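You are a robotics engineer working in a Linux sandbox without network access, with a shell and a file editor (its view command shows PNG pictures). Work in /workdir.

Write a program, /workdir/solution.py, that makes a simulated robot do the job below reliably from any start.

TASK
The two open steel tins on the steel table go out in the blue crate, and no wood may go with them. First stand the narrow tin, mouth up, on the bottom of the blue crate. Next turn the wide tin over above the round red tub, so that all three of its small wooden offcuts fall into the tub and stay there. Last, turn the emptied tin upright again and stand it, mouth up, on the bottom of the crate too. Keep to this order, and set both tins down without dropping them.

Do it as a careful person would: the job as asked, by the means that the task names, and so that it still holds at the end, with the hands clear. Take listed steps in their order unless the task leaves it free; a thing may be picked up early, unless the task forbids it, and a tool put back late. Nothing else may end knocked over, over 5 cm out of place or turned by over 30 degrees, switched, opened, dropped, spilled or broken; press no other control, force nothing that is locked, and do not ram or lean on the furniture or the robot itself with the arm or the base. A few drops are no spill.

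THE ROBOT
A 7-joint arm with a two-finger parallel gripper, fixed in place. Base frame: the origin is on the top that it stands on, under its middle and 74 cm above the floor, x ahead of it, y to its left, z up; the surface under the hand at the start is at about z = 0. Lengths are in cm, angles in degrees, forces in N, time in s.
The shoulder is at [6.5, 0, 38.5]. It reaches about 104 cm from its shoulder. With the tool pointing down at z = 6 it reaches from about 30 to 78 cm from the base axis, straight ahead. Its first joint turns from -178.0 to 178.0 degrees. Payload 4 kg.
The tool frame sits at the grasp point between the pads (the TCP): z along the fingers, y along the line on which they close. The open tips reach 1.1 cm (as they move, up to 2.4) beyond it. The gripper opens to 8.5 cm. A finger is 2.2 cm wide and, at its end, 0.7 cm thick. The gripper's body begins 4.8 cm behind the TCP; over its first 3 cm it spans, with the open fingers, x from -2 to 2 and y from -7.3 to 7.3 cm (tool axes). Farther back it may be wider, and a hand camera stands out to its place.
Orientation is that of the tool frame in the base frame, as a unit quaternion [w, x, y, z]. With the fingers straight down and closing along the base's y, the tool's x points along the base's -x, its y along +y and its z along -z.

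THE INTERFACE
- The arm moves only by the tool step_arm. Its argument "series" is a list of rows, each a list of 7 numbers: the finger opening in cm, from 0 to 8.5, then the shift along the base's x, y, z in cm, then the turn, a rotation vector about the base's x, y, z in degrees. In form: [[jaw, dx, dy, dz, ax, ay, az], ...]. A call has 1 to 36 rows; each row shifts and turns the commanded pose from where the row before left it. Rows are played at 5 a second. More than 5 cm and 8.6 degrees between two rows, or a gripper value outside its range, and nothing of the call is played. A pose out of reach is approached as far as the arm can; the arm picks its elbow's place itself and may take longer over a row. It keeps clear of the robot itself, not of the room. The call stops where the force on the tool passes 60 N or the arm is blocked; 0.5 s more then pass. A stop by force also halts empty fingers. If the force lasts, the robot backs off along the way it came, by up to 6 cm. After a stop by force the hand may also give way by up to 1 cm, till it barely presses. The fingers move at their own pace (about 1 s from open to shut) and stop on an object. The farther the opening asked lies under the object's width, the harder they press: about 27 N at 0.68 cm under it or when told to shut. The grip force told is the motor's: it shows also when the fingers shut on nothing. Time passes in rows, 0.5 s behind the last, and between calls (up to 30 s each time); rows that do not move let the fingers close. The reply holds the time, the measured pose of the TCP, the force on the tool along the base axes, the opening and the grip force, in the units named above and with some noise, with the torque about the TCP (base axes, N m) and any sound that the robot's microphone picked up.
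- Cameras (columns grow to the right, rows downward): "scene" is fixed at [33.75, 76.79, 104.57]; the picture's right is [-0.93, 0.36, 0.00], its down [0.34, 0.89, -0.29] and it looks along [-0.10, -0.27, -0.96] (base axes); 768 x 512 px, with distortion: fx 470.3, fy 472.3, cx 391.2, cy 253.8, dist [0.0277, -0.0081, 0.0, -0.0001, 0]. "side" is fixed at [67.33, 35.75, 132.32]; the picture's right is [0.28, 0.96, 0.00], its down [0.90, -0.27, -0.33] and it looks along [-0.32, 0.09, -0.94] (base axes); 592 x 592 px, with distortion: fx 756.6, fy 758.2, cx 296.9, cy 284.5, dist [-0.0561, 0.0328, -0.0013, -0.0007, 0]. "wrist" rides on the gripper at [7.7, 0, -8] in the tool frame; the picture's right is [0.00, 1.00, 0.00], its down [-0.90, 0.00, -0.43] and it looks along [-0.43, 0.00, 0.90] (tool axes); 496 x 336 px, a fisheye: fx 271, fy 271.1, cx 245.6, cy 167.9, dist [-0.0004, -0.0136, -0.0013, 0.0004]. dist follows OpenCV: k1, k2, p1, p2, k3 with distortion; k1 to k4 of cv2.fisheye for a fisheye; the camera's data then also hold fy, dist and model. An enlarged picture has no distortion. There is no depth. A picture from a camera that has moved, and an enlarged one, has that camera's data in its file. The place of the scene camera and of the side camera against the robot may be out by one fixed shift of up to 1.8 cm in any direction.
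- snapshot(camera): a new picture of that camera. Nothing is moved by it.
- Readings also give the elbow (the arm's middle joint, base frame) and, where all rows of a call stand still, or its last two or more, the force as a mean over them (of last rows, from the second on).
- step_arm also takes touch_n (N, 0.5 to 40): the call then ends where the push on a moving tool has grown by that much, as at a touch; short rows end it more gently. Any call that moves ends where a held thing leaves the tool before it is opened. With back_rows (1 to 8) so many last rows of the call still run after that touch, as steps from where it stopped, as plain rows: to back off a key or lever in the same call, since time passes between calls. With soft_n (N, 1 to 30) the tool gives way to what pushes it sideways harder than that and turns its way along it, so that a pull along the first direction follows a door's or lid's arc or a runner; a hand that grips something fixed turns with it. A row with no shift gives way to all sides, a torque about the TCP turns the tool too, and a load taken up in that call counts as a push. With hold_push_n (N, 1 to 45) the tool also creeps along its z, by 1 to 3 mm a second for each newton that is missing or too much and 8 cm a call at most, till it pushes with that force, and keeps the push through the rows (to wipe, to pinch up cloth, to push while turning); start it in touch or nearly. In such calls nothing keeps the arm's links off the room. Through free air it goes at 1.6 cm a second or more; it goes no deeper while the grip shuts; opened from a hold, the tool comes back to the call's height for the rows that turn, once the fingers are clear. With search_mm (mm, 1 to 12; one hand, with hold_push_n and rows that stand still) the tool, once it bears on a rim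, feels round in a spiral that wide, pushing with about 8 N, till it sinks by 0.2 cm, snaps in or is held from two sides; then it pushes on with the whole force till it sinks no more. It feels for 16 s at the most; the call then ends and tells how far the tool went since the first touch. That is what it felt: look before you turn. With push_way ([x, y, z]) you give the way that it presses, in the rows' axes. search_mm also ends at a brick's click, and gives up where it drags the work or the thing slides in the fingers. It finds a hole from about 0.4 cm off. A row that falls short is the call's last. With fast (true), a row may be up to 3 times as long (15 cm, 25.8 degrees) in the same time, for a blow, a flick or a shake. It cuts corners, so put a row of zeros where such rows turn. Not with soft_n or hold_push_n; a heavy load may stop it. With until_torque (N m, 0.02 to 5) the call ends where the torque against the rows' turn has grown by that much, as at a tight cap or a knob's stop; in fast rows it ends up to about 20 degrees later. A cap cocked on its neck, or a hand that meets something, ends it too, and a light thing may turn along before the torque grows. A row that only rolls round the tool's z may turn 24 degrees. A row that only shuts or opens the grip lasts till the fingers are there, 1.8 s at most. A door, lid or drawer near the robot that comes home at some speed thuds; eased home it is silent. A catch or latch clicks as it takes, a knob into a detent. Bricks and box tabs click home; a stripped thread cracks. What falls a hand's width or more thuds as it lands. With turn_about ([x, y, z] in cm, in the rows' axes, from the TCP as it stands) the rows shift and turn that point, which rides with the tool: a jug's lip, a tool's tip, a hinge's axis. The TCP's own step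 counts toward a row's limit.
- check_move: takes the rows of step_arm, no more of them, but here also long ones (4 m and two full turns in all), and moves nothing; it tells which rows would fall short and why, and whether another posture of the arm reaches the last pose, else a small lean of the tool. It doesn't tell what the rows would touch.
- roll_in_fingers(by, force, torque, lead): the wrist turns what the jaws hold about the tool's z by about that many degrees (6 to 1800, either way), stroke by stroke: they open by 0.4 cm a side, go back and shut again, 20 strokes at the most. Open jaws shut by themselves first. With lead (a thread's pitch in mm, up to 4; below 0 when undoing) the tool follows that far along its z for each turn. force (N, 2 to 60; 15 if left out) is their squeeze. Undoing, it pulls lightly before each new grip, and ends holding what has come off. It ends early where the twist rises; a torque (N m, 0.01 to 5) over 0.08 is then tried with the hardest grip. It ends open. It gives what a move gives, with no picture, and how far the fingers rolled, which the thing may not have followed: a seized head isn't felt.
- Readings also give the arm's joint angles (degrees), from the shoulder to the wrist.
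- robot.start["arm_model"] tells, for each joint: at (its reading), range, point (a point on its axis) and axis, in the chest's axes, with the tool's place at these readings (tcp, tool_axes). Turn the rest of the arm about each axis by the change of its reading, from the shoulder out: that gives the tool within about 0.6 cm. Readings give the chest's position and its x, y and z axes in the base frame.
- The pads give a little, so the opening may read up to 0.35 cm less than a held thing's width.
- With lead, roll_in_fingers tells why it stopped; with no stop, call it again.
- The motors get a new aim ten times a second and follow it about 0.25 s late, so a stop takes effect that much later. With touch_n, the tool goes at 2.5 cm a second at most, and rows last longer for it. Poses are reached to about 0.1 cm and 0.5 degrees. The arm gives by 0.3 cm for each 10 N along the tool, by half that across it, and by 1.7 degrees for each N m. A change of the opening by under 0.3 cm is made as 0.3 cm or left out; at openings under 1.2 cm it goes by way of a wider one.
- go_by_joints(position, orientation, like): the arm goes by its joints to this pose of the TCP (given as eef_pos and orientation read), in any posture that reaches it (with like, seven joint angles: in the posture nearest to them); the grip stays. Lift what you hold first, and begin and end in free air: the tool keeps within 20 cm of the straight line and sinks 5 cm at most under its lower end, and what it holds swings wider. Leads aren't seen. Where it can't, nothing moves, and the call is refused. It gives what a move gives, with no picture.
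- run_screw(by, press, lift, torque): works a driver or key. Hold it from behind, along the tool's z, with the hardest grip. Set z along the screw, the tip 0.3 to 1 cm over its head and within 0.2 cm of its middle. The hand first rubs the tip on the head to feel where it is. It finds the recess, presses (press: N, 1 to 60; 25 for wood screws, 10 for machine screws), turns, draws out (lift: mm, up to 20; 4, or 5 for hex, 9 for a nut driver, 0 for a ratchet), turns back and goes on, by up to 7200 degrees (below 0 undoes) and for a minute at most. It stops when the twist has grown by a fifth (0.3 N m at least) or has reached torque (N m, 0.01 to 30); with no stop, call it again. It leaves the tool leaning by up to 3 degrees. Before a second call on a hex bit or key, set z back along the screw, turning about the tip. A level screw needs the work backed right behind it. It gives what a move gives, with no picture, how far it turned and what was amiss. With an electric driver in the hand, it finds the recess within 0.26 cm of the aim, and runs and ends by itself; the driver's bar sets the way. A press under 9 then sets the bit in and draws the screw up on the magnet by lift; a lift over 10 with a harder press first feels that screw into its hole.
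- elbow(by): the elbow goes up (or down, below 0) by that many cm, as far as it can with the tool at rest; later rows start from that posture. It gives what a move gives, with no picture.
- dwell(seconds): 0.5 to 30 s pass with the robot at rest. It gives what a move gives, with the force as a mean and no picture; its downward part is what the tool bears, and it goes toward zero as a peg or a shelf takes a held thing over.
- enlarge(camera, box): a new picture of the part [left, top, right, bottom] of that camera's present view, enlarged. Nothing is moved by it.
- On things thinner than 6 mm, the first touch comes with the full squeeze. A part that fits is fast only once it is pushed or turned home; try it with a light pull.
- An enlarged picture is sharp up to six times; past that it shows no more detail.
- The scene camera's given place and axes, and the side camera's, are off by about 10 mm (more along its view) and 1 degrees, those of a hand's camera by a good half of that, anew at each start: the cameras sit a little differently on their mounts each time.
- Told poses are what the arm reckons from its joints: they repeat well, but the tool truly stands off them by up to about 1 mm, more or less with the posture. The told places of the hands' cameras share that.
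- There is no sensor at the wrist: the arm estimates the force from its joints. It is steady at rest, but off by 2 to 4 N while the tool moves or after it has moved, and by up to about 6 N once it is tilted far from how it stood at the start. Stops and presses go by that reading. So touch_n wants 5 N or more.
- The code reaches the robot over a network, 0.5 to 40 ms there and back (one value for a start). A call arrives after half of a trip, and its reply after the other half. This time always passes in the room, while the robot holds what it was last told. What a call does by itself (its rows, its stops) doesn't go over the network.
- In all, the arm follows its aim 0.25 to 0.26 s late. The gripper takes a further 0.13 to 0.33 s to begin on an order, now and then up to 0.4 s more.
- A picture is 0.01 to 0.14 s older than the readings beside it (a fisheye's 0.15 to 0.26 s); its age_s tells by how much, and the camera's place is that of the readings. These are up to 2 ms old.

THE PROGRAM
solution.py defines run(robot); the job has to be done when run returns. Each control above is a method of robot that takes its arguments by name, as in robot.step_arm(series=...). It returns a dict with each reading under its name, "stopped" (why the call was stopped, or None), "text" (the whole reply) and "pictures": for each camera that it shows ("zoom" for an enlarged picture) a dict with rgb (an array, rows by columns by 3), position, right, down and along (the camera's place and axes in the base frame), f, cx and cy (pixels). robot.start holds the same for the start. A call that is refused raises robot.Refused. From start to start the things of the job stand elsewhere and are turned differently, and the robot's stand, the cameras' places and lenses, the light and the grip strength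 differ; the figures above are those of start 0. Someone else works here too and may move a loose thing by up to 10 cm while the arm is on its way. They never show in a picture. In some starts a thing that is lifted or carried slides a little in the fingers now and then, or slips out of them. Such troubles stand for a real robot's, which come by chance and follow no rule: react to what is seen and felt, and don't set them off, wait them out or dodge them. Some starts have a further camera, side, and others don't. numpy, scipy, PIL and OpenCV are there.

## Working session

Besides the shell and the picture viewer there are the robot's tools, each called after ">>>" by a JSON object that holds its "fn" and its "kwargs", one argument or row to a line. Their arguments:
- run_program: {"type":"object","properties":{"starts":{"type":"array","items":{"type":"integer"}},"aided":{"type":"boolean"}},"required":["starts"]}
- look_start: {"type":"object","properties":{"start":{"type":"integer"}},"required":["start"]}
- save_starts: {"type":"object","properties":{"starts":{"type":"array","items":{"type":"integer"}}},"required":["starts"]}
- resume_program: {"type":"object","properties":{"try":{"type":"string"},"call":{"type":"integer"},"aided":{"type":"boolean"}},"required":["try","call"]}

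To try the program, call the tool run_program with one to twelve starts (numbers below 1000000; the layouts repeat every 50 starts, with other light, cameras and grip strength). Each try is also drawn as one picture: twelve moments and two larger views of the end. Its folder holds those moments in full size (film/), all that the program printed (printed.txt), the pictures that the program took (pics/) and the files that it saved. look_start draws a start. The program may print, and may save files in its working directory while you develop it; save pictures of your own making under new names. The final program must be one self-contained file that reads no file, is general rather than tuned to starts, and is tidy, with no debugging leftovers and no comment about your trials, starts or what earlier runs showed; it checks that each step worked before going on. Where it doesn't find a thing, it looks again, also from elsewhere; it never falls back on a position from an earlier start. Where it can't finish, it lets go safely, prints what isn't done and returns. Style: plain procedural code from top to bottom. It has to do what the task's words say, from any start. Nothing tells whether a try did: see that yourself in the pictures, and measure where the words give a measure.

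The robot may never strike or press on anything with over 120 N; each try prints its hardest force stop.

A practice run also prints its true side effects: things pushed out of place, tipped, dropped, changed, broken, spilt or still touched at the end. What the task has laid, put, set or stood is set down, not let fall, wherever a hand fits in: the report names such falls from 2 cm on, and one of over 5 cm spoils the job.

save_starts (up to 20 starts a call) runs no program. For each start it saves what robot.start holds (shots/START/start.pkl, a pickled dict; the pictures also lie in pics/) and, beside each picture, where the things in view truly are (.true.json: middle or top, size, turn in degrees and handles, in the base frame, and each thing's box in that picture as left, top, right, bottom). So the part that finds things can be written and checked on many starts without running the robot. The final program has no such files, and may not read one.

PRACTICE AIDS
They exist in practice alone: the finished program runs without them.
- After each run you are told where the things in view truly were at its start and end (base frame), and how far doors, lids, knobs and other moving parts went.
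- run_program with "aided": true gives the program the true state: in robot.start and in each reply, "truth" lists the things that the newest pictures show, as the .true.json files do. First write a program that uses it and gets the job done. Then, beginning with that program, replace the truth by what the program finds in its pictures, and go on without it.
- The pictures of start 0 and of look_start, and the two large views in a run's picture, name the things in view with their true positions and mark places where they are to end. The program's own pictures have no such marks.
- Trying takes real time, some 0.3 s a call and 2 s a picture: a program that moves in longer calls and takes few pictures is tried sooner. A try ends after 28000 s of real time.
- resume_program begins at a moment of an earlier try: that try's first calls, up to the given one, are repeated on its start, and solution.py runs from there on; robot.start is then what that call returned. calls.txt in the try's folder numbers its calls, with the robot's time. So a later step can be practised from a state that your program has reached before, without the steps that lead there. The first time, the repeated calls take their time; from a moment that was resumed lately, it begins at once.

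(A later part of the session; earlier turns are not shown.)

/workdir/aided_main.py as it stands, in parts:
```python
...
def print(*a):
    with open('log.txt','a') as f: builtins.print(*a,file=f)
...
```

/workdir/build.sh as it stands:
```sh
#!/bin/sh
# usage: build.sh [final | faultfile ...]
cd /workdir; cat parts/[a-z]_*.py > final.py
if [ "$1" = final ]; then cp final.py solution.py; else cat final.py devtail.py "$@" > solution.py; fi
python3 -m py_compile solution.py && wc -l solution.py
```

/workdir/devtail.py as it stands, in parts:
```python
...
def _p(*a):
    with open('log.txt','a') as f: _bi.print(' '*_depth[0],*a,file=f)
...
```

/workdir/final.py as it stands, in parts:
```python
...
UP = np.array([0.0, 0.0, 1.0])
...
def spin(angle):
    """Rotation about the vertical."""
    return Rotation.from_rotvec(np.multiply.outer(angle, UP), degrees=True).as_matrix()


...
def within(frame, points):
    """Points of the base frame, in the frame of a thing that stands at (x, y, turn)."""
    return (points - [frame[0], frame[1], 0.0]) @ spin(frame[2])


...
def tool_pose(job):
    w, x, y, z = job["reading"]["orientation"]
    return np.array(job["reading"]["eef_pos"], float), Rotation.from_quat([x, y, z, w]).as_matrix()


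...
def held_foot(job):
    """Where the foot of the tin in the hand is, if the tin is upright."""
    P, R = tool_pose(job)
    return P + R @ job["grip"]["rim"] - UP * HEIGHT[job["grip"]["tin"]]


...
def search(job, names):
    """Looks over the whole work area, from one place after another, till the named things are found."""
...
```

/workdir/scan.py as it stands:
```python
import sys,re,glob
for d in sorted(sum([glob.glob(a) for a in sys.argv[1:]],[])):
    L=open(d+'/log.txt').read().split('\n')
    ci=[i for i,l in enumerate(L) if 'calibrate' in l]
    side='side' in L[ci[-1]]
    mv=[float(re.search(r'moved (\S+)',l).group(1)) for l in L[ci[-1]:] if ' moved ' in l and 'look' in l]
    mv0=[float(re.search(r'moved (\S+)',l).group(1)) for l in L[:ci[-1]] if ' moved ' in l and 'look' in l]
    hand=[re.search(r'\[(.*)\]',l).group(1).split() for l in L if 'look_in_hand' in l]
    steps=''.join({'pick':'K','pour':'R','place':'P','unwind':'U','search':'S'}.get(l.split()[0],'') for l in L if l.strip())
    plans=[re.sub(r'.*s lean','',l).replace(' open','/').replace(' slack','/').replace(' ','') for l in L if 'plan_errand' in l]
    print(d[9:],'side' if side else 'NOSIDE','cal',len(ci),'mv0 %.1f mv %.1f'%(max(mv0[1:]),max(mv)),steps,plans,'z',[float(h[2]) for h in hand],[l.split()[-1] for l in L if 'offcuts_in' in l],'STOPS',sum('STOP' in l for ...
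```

>>> {"fn": "run_program", "kwargs": {
  "starts": [100,222,1031,238,339,151,252,353,454,555,656,757]
}}

```text
start 100: the program ran to its end; ended at 203 s after 150 calls; force stops 0; side effects: none; picture: runs/017_start100/film.png
truly, at the start (base frame, cm): screw tin middle [49.9, 43.4, 4.5], turned 12.0 degrees; good crate top [34.8, 75.0, 1.2], turned -116.0 degrees; offcut tin middle [26.7, 39.6, 3.8], turned 148.0 degrees; red kit tub middle [1.6, 62.1, 2.5], turned -158.0 degrees; beech offcut middle [28.2, 41.1, 1.1], turned 148.0 degrees; beech offcut middle [26.7, 39.6, 1.1], turned 148.0 degrees; beech offcut middle [25.2, 38.1, 1.1], turned 148.0 degrees; main switch middle [43.5, 17.0, 10.0], turned to 90.0 degrees (shut 0.0, open 90.0); lane A step key middle [34.0, 19.5, 9.5], slid to -0.0 (shut 0.0, open 0.5); lane B step key middle [34.0, 12.5, 9.5], slid to -0.0 (shut 0.0, open 0.5); mode switch middle [42.8, 2.5, 9.9], turned to 0.0 degrees (shut 0.0, open 60.0); lane C step key middle [34.0, 5.5, 9.5], slid to -0.0 (shut 0.0, open 0.5); lane D step key middle [34.0, -1.5, 9.5], slid to -0.0 (shut 0.0, open 0.5); reset key middle [41.4, -5.2, 9.5], slid to -0.0 (shut 0.0, open 0.5); side conveyor step key middle [34.0, -8.5, 9.5], slid to -0.0 (shut 0.0, open 0.5); stop button middle [43.5, -12.5, 11.5], slid to 0.0 (shut 0.0, open 0.8)
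truly, at the end (base frame, cm): screw tin middle [34.9, 68.0, 5.7], turned 72.0 degrees; good crate top [34.8, 75.0, 1.2], turned -116.0 degrees; offcut tin middle [42.1, 81.3, 5.0], turned -11.0 degrees; red kit tub middle [1.7, 61.6, 2.5], turned -157.0 degrees; beech offcut middle [-1.1, 60.3, 1.1], turned -61.0 degrees; beech offcut middle [4.0, 59.4, 1.1], turned 42.0 degrees; beech offcut middle [1.7, 61.4, 1.1], turned -158.0 degrees; blue crate middle [34.8, 75.0, 8.5], turned -116.0 degrees
truly, parts that move: main switch turns from 0 (shut) to 90 (open) degrees: 90 at the start, 90 to 90 on the way, 90 at the end; lane A step key slides from 0 (shut) to 5 (open) mm: -0 at the start, -0 to -0 on the way, -0 at the end; lane B step key slides from 0 (shut) to 5 (open) mm: -0 at the start, -0 to -0 on the way, -0 at the end; mode switch turns from 0 (shut) to 60 (open) degrees: 0 at the start, 0 to 0 on the way, 0 at the end; lane C step key slides from 0 (shut) to 5 (open) mm: -0 at the start, -0 to -0 on the way, -0 at the end; lane D step key slides from 0 (shut) to 5 (open) mm: -0 at the start, -0 to -0 on the way, -0 at the end; reset key slides from 0 (shut) to 5 (open) mm: -0 at the start, -0 to -0 on the way, -0 at the end; side conveyor step key slides from 0 (shut) to 5 (open) mm: -0 at the start, -0 to -0 on the way, -0 at the end
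Done.

start 222: the program ran to its end; ended at 196 s after 151 calls; force stops 0; side effects: none; picture: runs/017_start222/film.png
truly, at the start (base frame, cm): screw tin middle [85.3, 51.6, 4.5], turned 48.0 degrees; good crate top [50.1, 31.3, 1.2], turned -102.0 degrees; offcut tin middle [76.3, 21.2, 3.8], turned 73.0 degrees; red kit tub middle [55.4, -2.9, 2.5], turned -46.0 degrees; beech offcut middle [78.2, 20.1, 1.1], turned 73.0 degrees; beech offcut middle [76.3, 21.2, 1.1], turned 73.0 degrees; beech offcut middle [74.4, 22.3, 1.1], turned 73.0 degrees; blue crate middle [50.1, 31.3, 8.5], turned -102.0 degrees
truly, at the end (base frame, cm): screw tin middle [47.5, 43.7, 5.7], turned 108.0 degrees; good crate top [50.1, 31.3, 1.2], turned -102.0 degrees; offcut tin middle [53.2, 33.7, 5.0], turned 82.0 degrees; red kit tub middle [55.9, -3.3, 2.5], turned -46.0 degrees; beech offcut middle [58.9, -2.6, 1.1], turned 112.0 degrees; beech offcut middle [54.3, -3.5, 1.1], turned -74.0 degrees; beech offcut middle [57.2, -4.6, 1.1], turned -72.0 degrees; blue crate middle [50.1, 31.3, 8.5], turned -102.0 degrees
truly, parts that move: lane A step key slides from 0 (shut) to 5 (open) mm: -0 at the start, -0 to -0 on the way, -0 at the end; main switch turns from 0 (shut) to 90 (open) degrees: 90 at the start, 90 to 90 on the way, 90 at the end; lane B step key slides from 0 (shut) to 5 (open) mm: -0 at the start, -0 to -0 on the way, -0 at the end; mode switch turns from 0 (shut) to 60 (open) degrees: 0 at the start, 0 to 0 on the way, 0 at the end; lane C step key slides from 0 (shut) to 5 (open) mm: -0 at the start, -0 to -0 on the way, -0 at the end; lane D step key slides from 0 (shut) to 5 (open) mm: -0 at the start, -0 to -0 on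 the way, -0 at the end; reset key slides from 0 (shut) to 5 (open) mm: -0 at the start, -0 to -0 on the way, -0 at the end; beam lift slides from 0 (shut) to 61 (open) mm: -0 at the start, -0 to -0 on the way, -0 at the end
Done.

start 1031: the program ran to its end; ended at 209 s after 152 calls; force stops 0; side effects: none; picture: runs/017_start1031/film.png
truly, at the start (base frame, cm): screw tin middle [70.0, -0.7, 4.5], turned -74.0 degrees; good crate top [83.4, 24.0, 1.2], turned -135.0 degrees; offcut tin middle [59.6, 38.0, 3.8], turned 141.0 degrees; red kit tub middle [29.5, 30.5, 2.5], turned 167.0 degrees; beech offcut middle [61.3, 39.3, 1.1], turned 142.0 degrees; beech offcut middle [59.6, 38.0, 1.1], turned 142.0 degrees; beech offcut middle [57.9, 36.6, 1.1], turned 142.0 degrees
truly, at the end (base frame, cm): screw tin middle [82.3, 16.4, 5.7], turned -75.0 degrees; good crate top [83.4, 24.0, 1.2], turned -135.0 degrees; offcut tin middle [91.6, 26.9, 5.0], turned 79.0 degrees; red kit tub middle [29.5, 30.4, 2.5], turned 167.0 degrees; beech offcut middle [29.3, 30.6, 1.3], turned 84.0 degrees; beech offcut middle [27.4, 27.8, 2.4], turned -88.0 degrees; beech offcut middle [31.8, 30.4, 1.3], turned 127.0 degrees; blue crate middle [83.4, 24.0, 8.5], turned -135.0 degrees
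truly, parts that move: lane A step key slides from 0 (shut) to 5 (open) mm: -0 at the start, -0 to -0 on the way, -0 at the end; main switch turns from 0 (shut) to 90 (open) degrees: 90 at the start, 90 to 90 on the way, 90 at the end; lane B step key slides from 0 (shut) to 5 (open) mm: -0 at the start, -0 to -0 on the way, -0 at the end; beam lift slides from 0 (shut) to 61 (open) mm: -0 at the start, -0 to -0 on the way, -0 at the end; walking beam slides from 0 (shut) to 67 (open) mm: 0 at the start, 0 to 0 on the way, 0 at the end
Done.

start 238: the program ran to its end; ended at 195 s after 150 calls; force stops 0; side effects: none; picture: runs/017_start238/film.png
truly, at the start (base frame, cm): screw tin middle [78.0, -4.1, 4.5], turned 124.0 degrees; good crate top [46.7, 12.7, 1.2], turned -45.0 degrees; offcut tin middle [63.5, -23.5, 3.8], turned 64.0 degrees; red kit tub middle [30.8, -39.0, 2.5], turned -56.0 degrees; beech offcut middle [65.2, -24.8, 1.1], turned 64.0 degrees; beech offcut middle [63.5, -23.5, 1.1], turned 64.0 degrees; beech offcut middle [61.8, -22.1, 1.1], turned 64.0 degrees
truly, at the end (base frame, cm): screw tin middle [54.6, 9.2, 5.7], turned 112.0 degrees; good crate top [46.7, 12.7, 1.2], turned -45.0 degrees; offcut tin middle [45.2, 21.5, 5.0], turned 123.0 degrees; red kit tub middle [30.8, -39.0, 2.5], turned -56.0 degrees; beech offcut middle [29.0, -38.7, 1.1], turned -45.0 degrees; beech offcut middle [31.2, -36.5, 1.1], turned -106.0 degrees; beech offcut middle [28.1, -40.9, 1.1], turned -55.0 degrees; blue crate middle [46.7, 12.7, 8.5], turned -45.0 degrees; short beech rail middle [19.7, 25.2, 0.9], turned 43.0 degrees
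truly, parts that move: lane A step key slides from 0 (shut) to 5 (open) mm: -0 at the start, -0 to -0 on the way, -0 at the end; lane B step key slides from 0 (shut) to 5 (open) mm: -0 at the start, -0 to -0 on the way, -0 at the end; main switch turns from 0 (shut) to 90 (open) degrees: 90 at the start, 90 to 90 on the way, 90 at the end; lane C step key slides from 0 (shut) to 5 (open) mm: -0 at the start, -0 to -0 on the way, -0 at the end; mode switch turns from 0 (shut) to 60 (open) degrees: 0 at the start, 0 to 0 on the way, 0 at the end; walking beam slides from 0 (shut) to 67 (open) mm: 0 at the start, 0 to 0 on the way, 0 at the end
Done.

start 339: the program ran to its end; ended at 192 s after 149 calls; force stops 0; side effects: none; picture: runs/017_start339/film.png
truly, at the start (base frame, cm): screw tin middle [35.2, 32.8, 4.5], turned -59.0 degrees; good crate top [35.2, 80.2, 1.2], turned -5.0 degrees; offcut tin middle [39.0, 49.4, 3.8], turned 63.0 degrees; red kit tub middle [2.8, 54.0, 2.5], turned 111.0 degrees; beech offcut middle [40.7, 48.0, 1.1], turned 63.0 degrees; beech offcut middle [39.0, 49.4, 1.1], turned 63.0 degrees; beech offcut middle [37.4, 50.8, 1.1], turned 63.0 degrees
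truly, at the end (base frame, cm): screw tin middle [30.4, 87.4, 5.7], turned 84.0 degrees; good crate top [35.2, 80.2, 1.2], turned -5.0 degrees; offcut tin middle [44.9, 82.2, 5.0], turned 87.0 degrees; red kit tub middle [3.0, 53.9, 2.5], turned 110.0 degrees; beech offcut middle [3.7, 51.1, 2.7], turned -91.0 degrees; beech offcut middle [4.5, 55.9, 1.1], turned 109.0 degrees; beech offcut middle [4.2, 50.7, 1.1], turned -160.0 degrees; blue crate middle [35.2, 80.2, 8.5], turned -5.0 degrees
truly, parts that move: lane A step key slides from 0 (shut) to 5 (open) mm: -0 at the start, -0 to -0 on the way, -0 at the end; main switch turns from 0 (shut) to 90 (open) degrees: 90 at the start, 90 to 90 on the way, 90 at the end; lane B step key slides from 0 (shut) to 5 (open) mm: -0 at the start, -0 to -0 on the way, -0 at the end; lane C step key slides from 0 (shut) to 5 (open) mm: -0 at the start, -0 to -0 on the way, -0 at the end; mode switch turns from 0 (shut) to 60 (open) degrees: 0 at the start, 0 to 0 on the way, 0 at the end; lane D step key slides from 0 (shut) to 5 (open) mm: -0 at the start, -0 to -0 on the way, -0 at the end; reset key slides from 0 (shut) to 5 (open) mm: -0 at the start, -0 to -0 on the way, -0 at the end; side conveyor step key slides from 0 (shut) to 5 (open) mm: -0 at the start, -0 to -0 on the way, -0 at the end
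Done.

start 151: the program ran to its end; ended at 212 s after 156 calls; force stops 0; side effects: none; picture: runs/017_start151/film.png
truly, at the start (base frame, cm): screw tin middle [87.2, 29.2, 4.5], turned -66.0 degrees; good crate top [41.8, 28.3, 1.2], turned -177.0 degrees; offcut tin middle [70.4, 25.8, 3.8], turned 81.0 degrees; red kit tub middle [68.5, -6.0, 2.5], turned -176.0 degrees; beech offcut middle [72.4, 25.0, 1.1], turned 81.0 degrees; beech offcut middle [70.4, 25.8, 1.1], turned 81.0 degrees; beech offcut middle [68.4, 26.6, 1.1], turned 81.0 degrees; blue crate middle [41.8, 28.3, 8.5], turned -177.0 degrees
truly, at the end (base frame, cm): screw tin middle [29.7, 30.2, 5.7], turned 53.0 degrees; good crate top [41.8, 28.3, 1.2], turned -177.0 degrees; offcut tin middle [47.1, 32.3, 5.0], turned -136.0 degrees; red kit tub middle [68.3, -6.5, 2.5], turned -174.0 degrees; beech offcut middle [68.6, -7.6, 1.3], turned 125.0 degrees; beech offcut middle [70.2, -4.8, 1.1], turned -175.0 degrees; beech offcut middle [65.5, -8.1, 1.1], turned 128.0 degrees; blue crate middle [41.8, 28.3, 8.5], turned -177.0 degrees; short beech rail middle [16.1, 31.8, 0.9], turned 88.0 degrees
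truly, parts that move: lane A step key slides from 0 (shut) to 5 (open) mm: -0 at the start, -0 to -0 on the way, -0 at the end; main switch turns from 0 (shut) to 90 (open) degrees: 90 at the start, 90 to 90 on the way, 90 at the end; lane B step key slides from 0 (shut) to 5 (open) mm: -0 at the start, -0 to -0 on the way, -0 at the end; lane C step key slides from 0 (shut) to 5 (open) mm: -0 at the start, -0 to -0 on the way, -0 at the end; mode switch turns from 0 (shut) to 60 (open) degrees: 0 at the start, 0 to 0 on the way, 0 at the end; lane D step key slides from 0 (shut) to 5 (open) mm: -0 at the start, -0 to -0 on the way, -0 at the end; reset key slides from 0 (shut) to 5 (open) mm: -0 at the start, -0 to -0 on the way, -0 at the end; side conveyor step key slides from 0 (shut) to 5 (open) mm: -0 at the start, -0 to -0 on the way, -0 at the end
Done.

start 252: the program ran to its end; ended at 204 s after 151 calls; force stops 0; side effects: none; picture: runs/017_start252/film.png
truly, at the start (base frame, cm): screw tin middle [71.5, 54.4, 4.5], turned 12.0 degrees; good crate top [34.0, 42.0, 1.2], turned 0.0 degrees; offcut tin middle [57.8, 15.7, 3.8], turned -125.0 degrees; red kit tub middle [45.6, -4.5, 2.5], turned -139.0 degrees; beech offcut middle [56.4, 17.3, 1.1], turned -125.0 degrees; beech offcut middle [57.8, 15.7, 1.1], turned -125.0 degrees; beech offcut middle [59.2, 14.1, 1.1], turned -125.0 degrees; blue crate middle [34.0, 42.0, 8.5], turned 0.0 degrees
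truly, at the end (base frame, cm): screw tin middle [22.6, 45.2, 5.7], turned 108.0 degrees; good crate top [34.0, 42.0, 1.2], turned 0.0 degrees; offcut tin middle [38.4, 45.9, 5.0], turned -100.0 degrees; red kit tub middle [45.4, -4.8, 2.5], turned -138.0 degrees; beech offcut middle [43.3, -7.2, 1.3], turned -31.0 degrees; beech offcut middle [46.3, -6.6, 1.3], turned 123.0 degrees; beech offcut middle [46.5, -1.7, 1.1], turned 162.0 degrees; blue crate middle [34.0, 42.0, 8.5], turned 0.0 degrees
truly, parts that move: lane A step key slides from 0 (shut) to 5 (open) mm: -0 at the start, -0 to -0 on the way, -0 at the end; main switch turns from 0 (shut) to 90 (open) degrees: 90 at the start, 90 to 90 on the way, 90 at the end; lane B step key slides from 0 (shut) to 5 (open) mm: -0 at the start, -0 to -0 on the way, -0 at the end; mode switch turns from 0 (shut) to 60 (open) degrees: 0 at the start, 0 to 0 on the way, 0 at the end; lane C step key slides from 0 (shut) to 5 (open) mm: -0 at the start, -0 to -0 on the way, -0 at the end; lane D step key slides from 0 (shut) to 5 (open) mm: -0 at the start, -0 to -0 on the way, -0 at the end; walking beam slides from 0 (shut) to 67 (open) mm: 0 at the start, 0 to 0 on the way, 0 at the end; beam lift slides from 0 (shut) to 61 (open) mm: -0 at the start, -0 to -0 on the way, -0 at the end
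Done.

start 353: the program ran to its end; ended at 200 s after 159 calls; force stops 0; side effects: none; picture: runs/017_start353/film.png
truly, at the start (base frame, cm): screw tin middle [65.4, 40.8, 4.5], turned 145.0 degrees; good crate top [39.0, 42.0, 1.2], turned 0.0 degrees; offcut tin middle [70.5, 26.3, 3.8], turned -61.0 degrees; red kit tub middle [62.2, -5.8, 2.5], turned 121.0 degrees; beech offcut middle [68.4, 25.7, 1.1], turned -60.0 degrees; beech offcut middle [70.5, 26.3, 1.1], turned -60.0 degrees; beech offcut middle [72.6, 26.9, 1.1], turned -60.0 degrees; blue crate middle [39.0, 42.0, 8.5], turned 0.0 degrees; short beech rail middle [11.1, 31.8, 0.9], turned 88.0 degrees; short beech rail middle [2.9, 30.9, 0.9], turned 90.0 degrees
truly, at the end (base frame, cm): screw tin middle [27.5, 36.9, 5.7], turned -143.0 degrees; good crate top [39.0, 42.0, 1.2], turned 0.0 degrees; offcut tin middle [41.9, 47.2, 5.0], turned -36.0 degrees; red kit tub middle [62.1, -6.0, 2.5], turned 121.0 degrees; beech offcut middle [63.4, -8.1, 1.1], turned 175.0 degrees; beech offcut middle [62.1, -4.1, 1.1], turned -35.0 degrees; beech offcut middle [59.7, -8.4, 1.1], turned 133.0 degrees; blue crate middle [39.0, 42.0, 8.5], turned 0.0 degrees; short beech rail middle [11.1, 31.8, 0.9], turned 88.0 degrees
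truly, parts that move: lane A step key slides from 0 (shut) to 5 (open) mm: -0 at the start, -0 to -0 on the way, -0 at the end; lane B step key slides from 0 (shut) to 5 (open) mm: -0 at the start, -0 to -0 on the way, -0 at the end; main switch turns from 0 (shut) to 90 (open) degrees: 90 at the start, 90 to 90 on the way, 90 at the end; lane C step key slides from 0 (shut) to 5 (open) mm: -0 at the start, -0 to -0 on the way, -0 at the end; mode switch turns from 0 (shut) to 60 (open) degrees: 0 at the start, 0 to 0 on the way, 0 at the end; walking beam slides from 0 (shut) to 67 (open) mm: 0 at the start, 0 to 0 on the way, 0 at the end; beam lift slides from 0 (shut) to 61 (open) mm: -0 at the start, -0 to -0 on the way, -0 at the end
Done.

start 454: the program ran to its end; ended at 212 s after 154 calls; force stops 0; side effects: none; picture: runs/017_start454/film.png
truly, at the start (base frame, cm): screw tin middle [70.1, 38.6, 4.5], turned 87.0 degrees; good crate top [42.2, 41.0, 1.2], turned 174.0 degrees; offcut tin middle [86.0, 17.4, 3.8], turned -15.0 degrees; red kit tub middle [60.9, 12.2, 2.5], turned -142.0 degrees; beech offcut middle [85.0, 15.5, 1.1], turned -15.0 degrees; beech offcut middle [86.0, 17.4, 1.1], turned -15.0 degrees; beech offcut middle [87.0, 19.3, 1.1], turned -15.0 degrees
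truly, at the end (base frame, cm): screw tin middle [30.1, 37.1, 5.7], turned -173.0 degrees; good crate top [42.2, 41.0, 1.2], turned 174.0 degrees; offcut tin middle [36.9, 46.7, 5.0], turned 131.0 degrees; red kit tub middle [60.1, 12.0, 2.5], turned -142.0 degrees; beech offcut middle [56.8, 13.2, 1.3], turned -112.0 degrees; beech offcut middle [60.6, 10.2, 1.1], turned -94.0 degrees; beech offcut middle [57.8, 11.0, 1.1], turned 65.0 degrees; blue crate middle [42.2, 41.0, 8.5], turned 174.0 degrees; short beech rail middle [16.1, 31.8, 0.9], turned 88.0 degrees
truly, parts that move: lane A step key slides from 0 (shut) to 5 (open) mm: -0 at the start, -0 to -0 on the way, -0 at the end; lane B step key slides from 0 (shut) to 5 (open) mm: -0 at the start, -0 to -0 on the way, -0 at the end; main switch turns from 0 (shut) to 90 (open) degrees: 90 at the start, 90 to 90 on the way, 90 at the end; lane C step key slides from 0 (shut) to 5 (open) mm: -0 at the start, -0 to -0 on the way, -0 at the end; lane D step key slides from 0 (shut) to 5 (open) mm: -0 at the start, -0 to -0 on the way, -0 at the end; walking beam slides from 0 (shut) to 67 (open) mm: 0 at the start, 0 to 0 on the way, 0 at the end; beam lift slides from 0 (shut) to 61 (open) mm: -0 at the start, -0 to -0 on the way, -0 at the end
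Done.

start 555: the program ran to its end; ended at 199 s after 151 calls; force stops 0; side effects: none; picture: runs/017_start555/film.png
truly, at the start (base frame, cm): screw tin middle [79.1, 41.6, 4.5], turned 117.0 degrees; good crate top [44.0, 42.0, 1.2], turned 0.0 degrees; offcut tin middle [86.2, 27.6, 3.8], turned -39.0 degrees; red kit tub middle [38.7, 7.6, 2.5], turned 156.0 degrees; beech offcut middle [84.5, 26.3, 1.1], turned -39.0 degrees; beech offcut middle [86.2, 27.6, 1.1], turned -39.0 degrees; beech offcut middle [87.9, 28.9, 1.1], turned -39.0 degrees; blue crate middle [44.0, 42.0, 8.5], turned 0.0 degrees
truly, at the end (base frame, cm): screw tin middle [32.3, 44.9, 5.7], turned -136.0 degrees; good crate top [44.0, 42.0, 1.2], turned 0.0 degrees; offcut tin middle [52.5, 46.0, 5.0], turned 18.0 degrees; red kit tub middle [38.7, 7.1, 2.5], turned 157.0 degrees; beech offcut middle [38.5, 3.9, 2.4], turned 32.0 degrees; beech offcut middle [35.0, 6.9, 2.5], turned -148.0 degrees; beech offcut middle [38.5, 7.9, 1.1], turned 133.0 degrees; blue crate middle [44.0, 42.0, 8.5], turned 0.0 degrees; short beech rail middle [16.1, 31.8, 0.9], turned 88.0 degrees
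truly, parts that move: lane A step key slides from 0 (shut) to 5 (open) mm: -0 at the start, -0 to -0 on the way, -0 at the end; lane B step key slides from 0 (shut) to 5 (open) mm: -0 at the start, -0 to -0 on the way, -0 at the end; main switch turns from 0 (shut) to 90 (open) degrees: 90 at the start, 90 to 90 on the way, 90 at the end; lane C step key slides from 0 (shut) to 5 (open) mm: -0 at the start, -0 to -0 on the way, -0 at the end; mode switch turns from 0 (shut) to 60 (open) degrees: 0 at the start, 0 to 0 on the way, 0 at the end; lane D step key slides from 0 (shut) to 5 (open) mm: -0 at the start, -0 to -0 on the way, -0 at the end; walking beam slides from 0 (shut) to 67 (open) mm: 0 at the start, 0 to 0 on the way, 0 at the end; reset key slides from 0 (shut) to 5 (open) mm: -0 at the start, -0 to -0 on the way, -0 at the end
Done.

start 656: the program ran to its end; ended at 200 s after 156 calls; force stops 0; side effects: none; picture: runs/017_start656/film.png
truly, at the start (base frame, cm): screw tin middle [80.1, 28.4, 4.5], turned -83.0 degrees; good crate top [44.0, 42.0, 1.2], turned 0.0 degrees; offcut tin middle [64.7, 20.0, 3.8], turned 0.0 degrees; red kit tub middle [48.0, 7.6, 2.5], turned -81.0 degrees; beech offcut middle [64.2, 17.9, 1.1], turned 0.0 degrees; beech offcut middle [64.7, 20.0, 1.1], turned 0.0 degrees; beech offcut middle [65.2, 22.1, 1.1], turned 0.0 degrees; blue crate middle [44.0, 42.0, 8.5], turned 0.0 degrees
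truly, at the end (base frame, cm): screw tin middle [34.4, 46.9, 5.7], turned 27.0 degrees; good crate top [44.0, 42.0, 1.2], turned 0.0 degrees; offcut tin middle [51.6, 47.2, 5.0], turned 13.0 degrees; red kit tub middle [48.1, 6.8, 2.5], turned -79.0 degrees; beech offcut middle [45.7, 4.7, 1.1], turned 134.0 degrees; beech offcut middle [48.1, 6.0, 1.3], turned -61.0 degrees; beech offcut middle [49.9, 8.7, 1.3], turned 180.0 degrees; blue crate middle [44.0, 42.0, 8.5], turned 0.0 degrees; short beech rail middle [16.1, 31.8, 0.9], turned 88.0 degrees
truly, parts that move: lane A step key slides from 0 (shut) to 5 (open) mm: -0 at the start, -0 to -0 on the way, -0 at the end; main switch turns from 0 (shut) to 90 (open) degrees: 90 at the start, 90 to 90 on the way, 90 at the end; lane B step key slides from 0 (shut) to 5 (open) mm: -0 at the start, -0 to -0 on the way, -0 at the end; lane C step key slides from 0 (shut) to 5 (open) mm: -0 at the start, -0 to -0 on the way, -0 at the end; mode switch turns from 0 (shut) to 60 (open) degrees: 0 at the start, 0 to 0 on the way, 0 at the end; lane D step key slides from 0 (shut) to 5 (open) mm: -0 at the start, -0 to -0 on the way, -0 at the end; walking beam slides from 0 (shut) to 67 (open) mm: 0 at the start, 0 to 0 on the way, 0 at the end; beam lift slides from 0 (shut) to 61 (open) mm: -0 at the start, -0 to -0 on the way, -0 at the end
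Done.

start 757: the program ran to its end; ended at 214 s after 152 calls; force stops 0; side effects: none; picture: runs/017_start757/film.png
truly, at the start (base frame, cm): screw tin middle [87.5, 38.6, 4.5], turned -29.0 degrees; good crate top [52.4, 38.3, 1.2], turned 169.0 degrees; offcut tin middle [89.3, 14.6, 3.8], turned 114.0 degrees; red kit tub middle [41.0, -2.3, 2.5], turned 74.0 degrees; beech offcut middle [91.4, 15.0, 1.1], turned 114.0 degrees; beech offcut middle [89.3, 14.6, 1.1], turned 114.0 degrees; beech offcut middle [87.2, 14.2, 1.1], turned 114.0 degrees; blue crate middle [52.4, 38.3, 8.5], turned 169.0 degrees
truly, at the end (base frame, cm): screw tin middle [41.4, 43.3, 5.7], turned 66.0 degrees; good crate top [52.4, 38.3, 1.2], turned 169.0 degrees; offcut tin middle [60.0, 40.7, 5.0], turned 171.0 degrees; red kit tub middle [40.8, -2.8, 2.5], turned 74.0 degrees; beech offcut middle [42.5, -1.5, 1.1], turned -167.0 degrees; beech offcut middle [38.0, -2.8, 1.1], turned -63.0 degrees; beech offcut middle [41.8, -6.1, 2.4], turned -57.0 degrees; blue crate middle [52.4, 38.3, 8.5], turned 169.0 degrees
truly, parts that move: lane A step key slides from 0 (shut) to 5 (open) mm: -0 at the start, -0 to -0 on the way, -0 at the end; lane B step key slides from 0 (shut) to 5 (open) mm: -0 at the start, -0 to -0 on the way, -0 at the end; main switch turns from 0 (shut) to 90 (open) degrees: 90 at the start, 90 to 90 on the way, 90 at the end; lane C step key slides from 0 (shut) to 5 (open) mm: -0 at the start, -0 to -0 on the way, -0 at the end; mode switch turns from 0 (shut) to 60 (open) degrees: 0 at the start, 0 to 0 on the way, 0 at the end; lane D step key slides from 0 (shut) to 5 (open) mm: -0 at the start, -0 to -0 on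 the way, -0 at the end; reset key slides from 0 (shut) to 5 (open) mm: -0 at the start, -0 to -0 on the way, -0 at the end; side conveyor step key slides from 0 (shut) to 5 (open) mm: -0 at the start, -0 to -0 on the way, -0 at the end
Done.
```

```bash
cd /workdir && python3 scan.py 'runs/017_*'; grep -h note_panel runs/017_*/log.txt | head -60
```

```text
start100 side cal 1 mv0 4.2 mv 0.3 SKPKRP ['15/8.5/2.9', '46/3.3/1.6'] z [2.37, 2.63, -0.31, -0.61, -0.6, -0.31] ['3'] STOPS 2
start1031 side cal 1 mv0 4.5 mv 0.5 SUKPKRP ['25/8.5/2.7', '40/3.3/2.1'] z [2.33, 2.45, -0.24, -0.18, -0.24, 0.25] ['3'] STOPS 2
start151 side cal 1 mv0 1.9 mv 0.7 SUKPKRP ['35/8.5/3.0', '40/3.3/2.1'] z [2.11, 2.08, -0.12, -0.41, -0.35, -0.14] ['3'] STOPS 2
start222 side cal 1 mv0 4.2 mv 0.6 SUKPKRP ['52/8.5/2.1', '46/3.3/0.8'] z [2.03, 2.04, -0.36, -0.46, -0.46, -0.51] ['3'] STOPS 2
start238 side cal 1 mv0 1.9 mv 0.4 SKPKRP ['15/8.5/3.0', '40/3.3/2.1'] z [2.36, 2.41, -0.21, -0.23, -0.25, -0.23] ['3'] STOPS 2
start252 side cal 1 mv0 2.7 mv 0.3 SKPKRP ['35/8.5/3.0', '34/3.3/2.1'] z [2.45, 2.53, 0.32, 0.25, 0.19, 0.43] ['3'] STOPS 2
start339 side cal 1 mv0 3.4 mv 0.7 SKPKRP ['45/8.5/2.5', '40/3.3/2.1'] z [2.11, 2.11, -0.18, -0.31, -0.38, 0.07] ['4'] STOPS 2
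start353 side cal 1 mv0 4.3 mv 0.2 SKPKRP ['10/2.4/2.3', '40/3.3/2.1'] z [1.21, 1.41, 0.02, -0.04, -0.04, 0.07] ['3'] STOPS 2
start454 side cal 1 mv0 4.2 mv 0.7 SKPKRP ['25/2.4/2.5', '46/3.3/2.1'] z [0.65, 0.25, -0.53, -0.47, -0.57, -0.62] ['3'] STOPS 2
start555 side cal 1 mv0 2.6 mv 0.8 SKPKRP ['35/8.5/3.0', '40/3.3/2.1'] z [2.26, 2.29, -0.22, -0.16, -0.18, -0.13] ['3'] STOPS 2
start656 side cal 1 mv0 1.8 mv 0.5 SUKPKRP ['25/8.5/3.0', '40/3.3/2.1'] z [2.29, 2.31, -0.19, -0.26, -0.32, -0.23] ['3'] STOPS 2
start757 side cal 1 mv0 2.1 mv 0.6 SUKPKRP ['45/8.5/2.6', '40/3.3/2.1'] z [2.29, 2.23, -0.22, -0.18, -0.25, -0.29] ['3'] STOPS 2
  note_panel 0.1s (np.True_, array([ 31.76,  19.29, -89.74]))
  note_panel 0.3s (np.True_, array([ 31.74,  19.3 , -89.65]))
  note_panel 0.2s (np.True_, array([ 33.98,  19.49, -90.02]))
  note_panel 0.1s (np.True_, array([  37.2 ,  -14.11, -133.32]))
  note_panel 0.2s (np.True_, array([  38.  ,  -10.03, -134.88]))
  note_panel 0.2s (np.True_, array([  37.88,  -10.37, -135.08]))
  note_panel 0.1s (np.False_, None)
  note_panel 0.2s (np.False_, array([98.61, 32.77,  3.47]))
  note_panel 0.4s (np.True_, array([98.37, 33.8 ,  0.54]))
  note_panel 0.3s (np.True_, array([100.27,  33.76,   0.54]))
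  note_panel 0.1s (np.True_, array([99.2 , 32.03, -0.59]))
  note_panel 0.2s (np.True_, array([99.2 , 32.03, -0.59]))
  note_panel 0.3s (np.True_, array([99.95, 34.26,  0.28]))
  note_panel 0.1s (np.True_, array([ 79.23, -31.77, -44.37]))
  note_panel 0.3s (np.True_, array([ 79.67, -31.93, -45.  ]))
  note_panel 0.2s (np.True_, array([ 80.99, -32.71, -44.86]))
  note_panel 0.1s (np.True_, array([90.18, 32.35, -0.92]))
  note_panel 0.3s (np.True_, array([90.18, 32.35, -0.88]))
  note_panel 0.3s (np.True_, array([90.7 , 34.01, -0.03]))
  note_panel 0.1s (np.True_, array([ 31.84,  22.79, -90.07]))
  note_panel 0.3s (np.True_, array([ 34.2 ,  19.58, -90.17]))
  note_panel 0.3s (np.True_, array([ 34.03,  19.57, -89.72]))
  note_panel 0.1s (np.False_, None)
  note_panel 0.2s (np.False_, None)
  note_panel 0.3s (np.False_, None)
  note_panel 0.4s (np.True_, array([95.6 , 34.65, -0.44]))
  note_panel 0.5s (np.True_, array([95.47, 33.99,  0.02]))
  note_panel 0.1s (np.False_, array([100.13,  32.27,   3.54]))
  note_panel 0.2s (np.True_, array([101.61,  35.25,   0.72]))
  note_panel 0.3s (np.True_, array([100.72,  34.15,   0.1 ]))
  note_panel 0.1s (np.True_, array([100.18,  34.32,   1.41]))
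  note_panel 0.3s (np.True_, array([99.53, 33.81, -0.05]))
  note_panel 0.3s (np.True_, array([100.75,  33.84,  -0.13]))
  note_panel 0.1s (False, None)
  note_panel 0.3s (False, None)
  note_panel 0.3s (np.True_, array([98.64, 32.14,  2.5 ]))
  note_panel 0.3s (np.True_, array([100.38,  33.92,  -0.43]))
  note_panel 0.1s (np.True_, array([100.58,  32.19,   0.26]))
  note_panel 0.3s (np.True_, array([100.58,  32.19,   0.26]))
  note_panel 0.3s (np.True_, array([100.31,  34.06,   0.23]))
```

View /workdir/runs/017_start222/film.png

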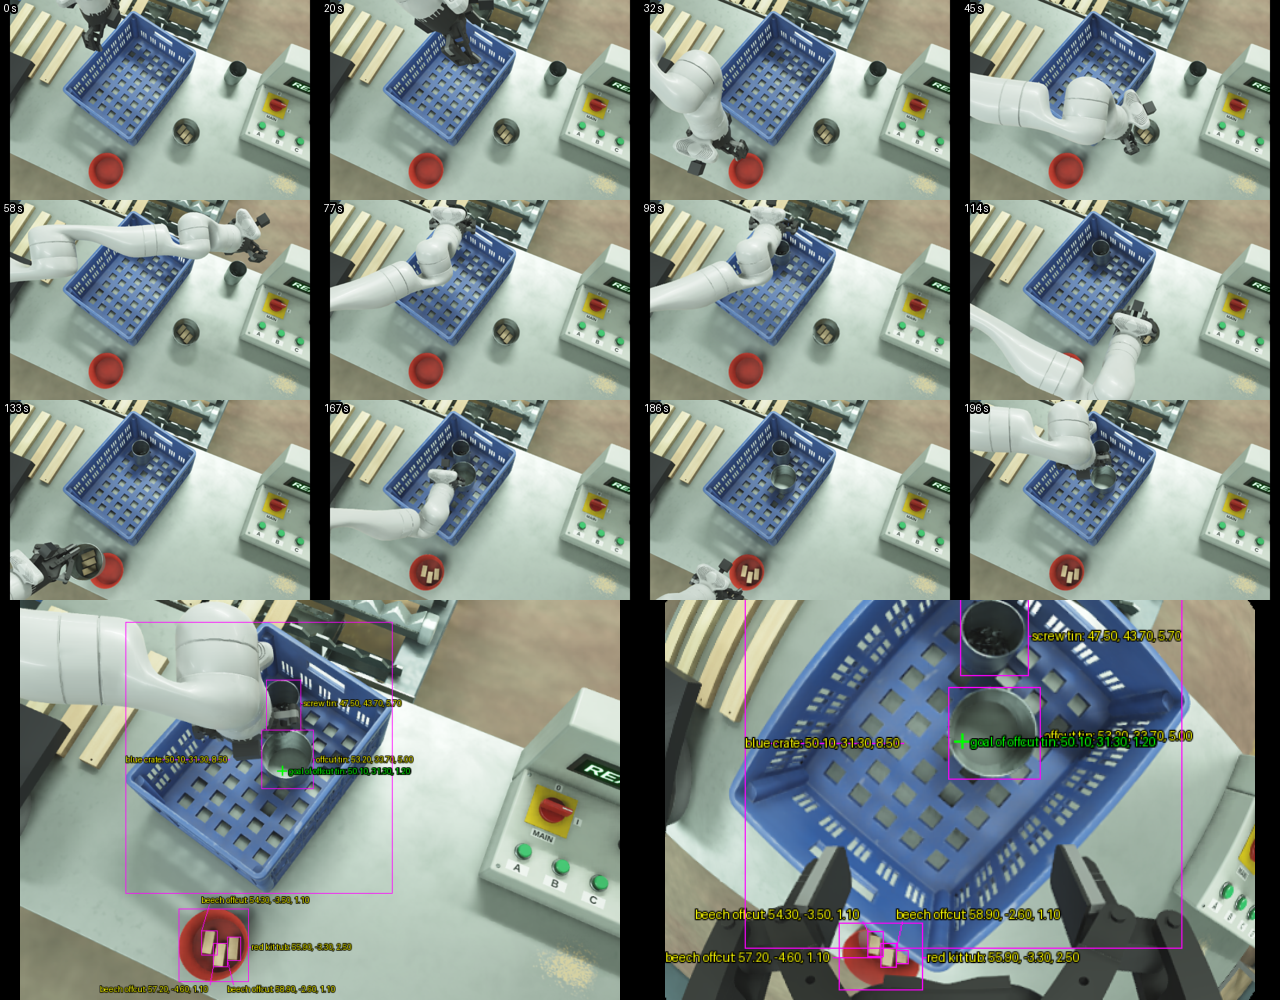

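```bash
cd /workdir && cat > f_fault.py <<'EOF'
# ---- development only: injected faults, chosen in turn from /workdir/faults.txt
import os as _os
_F={}
def _once(key):
    if key in _F['on'] and key not in _F['done']:
        _F['done'].add(key); _p('!!!! FAULT',key); return True
def _shift(job,name,d,turn=0):
    w=job['world'][name].copy(); w[:2]+=d
    if name=='crate': w[2]+=turn
    job['world'][name]=w
def _drop(job):
    g=job['grip']; o=min(8.5,g['open'])
    job['robot'].step_arm(series=[[o,0,0,0,0,0,0]]*4)
    job['reading']=dict(job['robot'].step_arm(series=[[0.0,0,0,0,0,0,0]]*5),stopped='the held thing left the tool')
_lift=lift
def lift(job,z,step=3.0):
    g=job['grip']
    if g and step==1.0:
        for h in (1,2,3,5,8):
            if _once('slip%d_%s'%(h,g['tin'])):
                P,R=tool_pose(job); move(job,P+h*UP,R,1.0); _drop(job); return False
    return _lift(job,z,step)
_pe=plan_errand
def plan_errand(job,tin):
    if _once('early_'+tin): _shift(job,tin,[6,-7])
    return _pe(job,tin)
_mv=move
def move(job,P,R,step=3.0,**o):
    import sys; fr=sys._getframe(1)
    if fr.f_code.co_name=='pick' and o.get('touch_n'):
        tin=fr.f_locals['tin']
        for k,d in (('late2_',2.0),('late4_',4.0),('late9_',9.0)):
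            if _once(k+tin):
                s=d*R[:,1]*[1,1,0]; _shift(job,tin,s[:2]); _mv(job,tool_pose(job)[0]+s,R); P=P+s
    return _mv(job,P,R,step,**o)
_pl=place
def place(job):
    if _once('crate_'+job['grip']['tin']): _shift(job,'crate',[7,-6],10)
    return _pl(job)
_po=pour
def pour(job):
    if _once('tub'): _shift(job,'tub',[-6,7])
    if _once('giveup'): raise RuntimeError('injected')
    return _po(job)
_sd=set_down
def set_down(job,z):
    if _once('wall_'+job['grip']['tin']):
        P,R=tool_pose(job); c=job['world']['crate']; l=within(c,held_foot(job)); s=np.array([0,np.sign(l[1])*13.5-l[1],0])@spin(c[2]).T
        _shift(job,'crate',s[:2]); _mv(job,P+s,R)
    return _sd(job,z)
_run3=run
def run(robot):
    k=_os.getcwd()
    import re
    m=re.search(r'start(\d+)',k)
    table=dict(l.split(':') for l in open('/workdir/faults.txt').read().split('\n') if l)
    on=table.get(m.group(1) if m else '',table.get('*','')).split()
    _F.update(on=on,done=set()); print('cwd',k,'faults',on)
    if 'noside' in on: robot.start['pictures'].pop('side',None)
    _run3(robot)
EOF
cat > faults.txt <<'EOF'
*:slip2_narrow slip2_wide
EOF
./build.sh f_fault.py
```

```text
1266 solution.py
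```

>>> {"fn": "run_program", "kwargs": {
  "starts": [108]
}}

```text
start 108: the program ran to its end; ended at 232 s after 174 calls; force stops 0; side effects: none; picture: runs/018_start108/film.png
truly, at the start (base frame, cm): screw tin middle [79.5, 51.3, 4.5], turned 64.0 degrees; good crate top [44.0, 42.0, 1.2], turned 0.0 degrees; offcut tin middle [49.5, 17.7, 3.8], turned 51.0 degrees; red kit tub middle [40.9, -6.3, 2.5], turned -105.0 degrees; beech offcut middle [50.8, 16.0, 1.1], turned 51.0 degrees; beech offcut middle [49.5, 17.7, 1.1], turned 51.0 degrees; beech offcut middle [48.2, 19.4, 1.1], turned 51.0 degrees
truly, at the end (base frame, cm): screw tin middle [32.4, 44.9, 5.7], turned 174.0 degrees; good crate top [44.0, 42.0, 1.2], turned 0.0 degrees; offcut tin middle [47.0, 45.7, 5.0], turned 19.0 degrees; red kit tub middle [40.8, -6.5, 2.5], turned -104.0 degrees; beech offcut middle [41.8, -8.3, 1.3], turned 11.0 degrees; beech offcut middle [41.0, -4.1, 1.3], turned 153.0 degrees; beech offcut middle [38.2, -5.7, 1.3], turned 123.0 degrees; blue crate middle [44.0, 42.0, 8.5], turned 0.0 degrees; short beech rail middle [16.1, 31.8, 0.9], turned 88.0 degrees
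truly, parts that move: lane A step key slides from 0 (shut) to 5 (open) mm: -0 at the start, -0 to -0 on the way, -0 at the end; main switch turns from 0 (shut) to 90 (open) degrees: 90 at the start, 90 to 90 on the way, 90 at the end; lane B step key slides from 0 (shut) to 5 (open) mm: -0 at the start, -0 to -0 on the way, -0 at the end; mode switch turns from 0 (shut) to 60 (open) degrees: 0 at the start, 0 to 0 on the way, 0 at the end; lane C step key slides from 0 (shut) to 5 (open) mm: -0 at the start, -0 to -0 on the way, -0 at the end; walking beam slides from 0 (shut) to 67 (open) mm: 0 at the start, 0 to 0 on the way, 0 at the end; beam lift slides from 0 (shut) to 61 (open) mm: -0 at the start, -0 to -0 on the way, -0 at the end
cwd /workdir/runs/018_start108 faults ['slip2_narrow', 'slip2_wide']
Done.
```

```bash
cd /workdir && sed -n '/^pick/,$p' runs/018_start108/log.txt | cut -c1-200 | head -90
cat > faults.txt <<'EOF'
109:slip5_narrow slip5_wide
110:early_narrow early_wide crate_narrow tub crate_wide
111:late2_narrow late2_wide
112:late4_narrow late4_wide noside
113:late9_narrow late9_wide
114:wall_narrow wall_wide
115:giveup
116:slip8_narrow slip8_wide noside
EOF
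```

```text
(no output)
```

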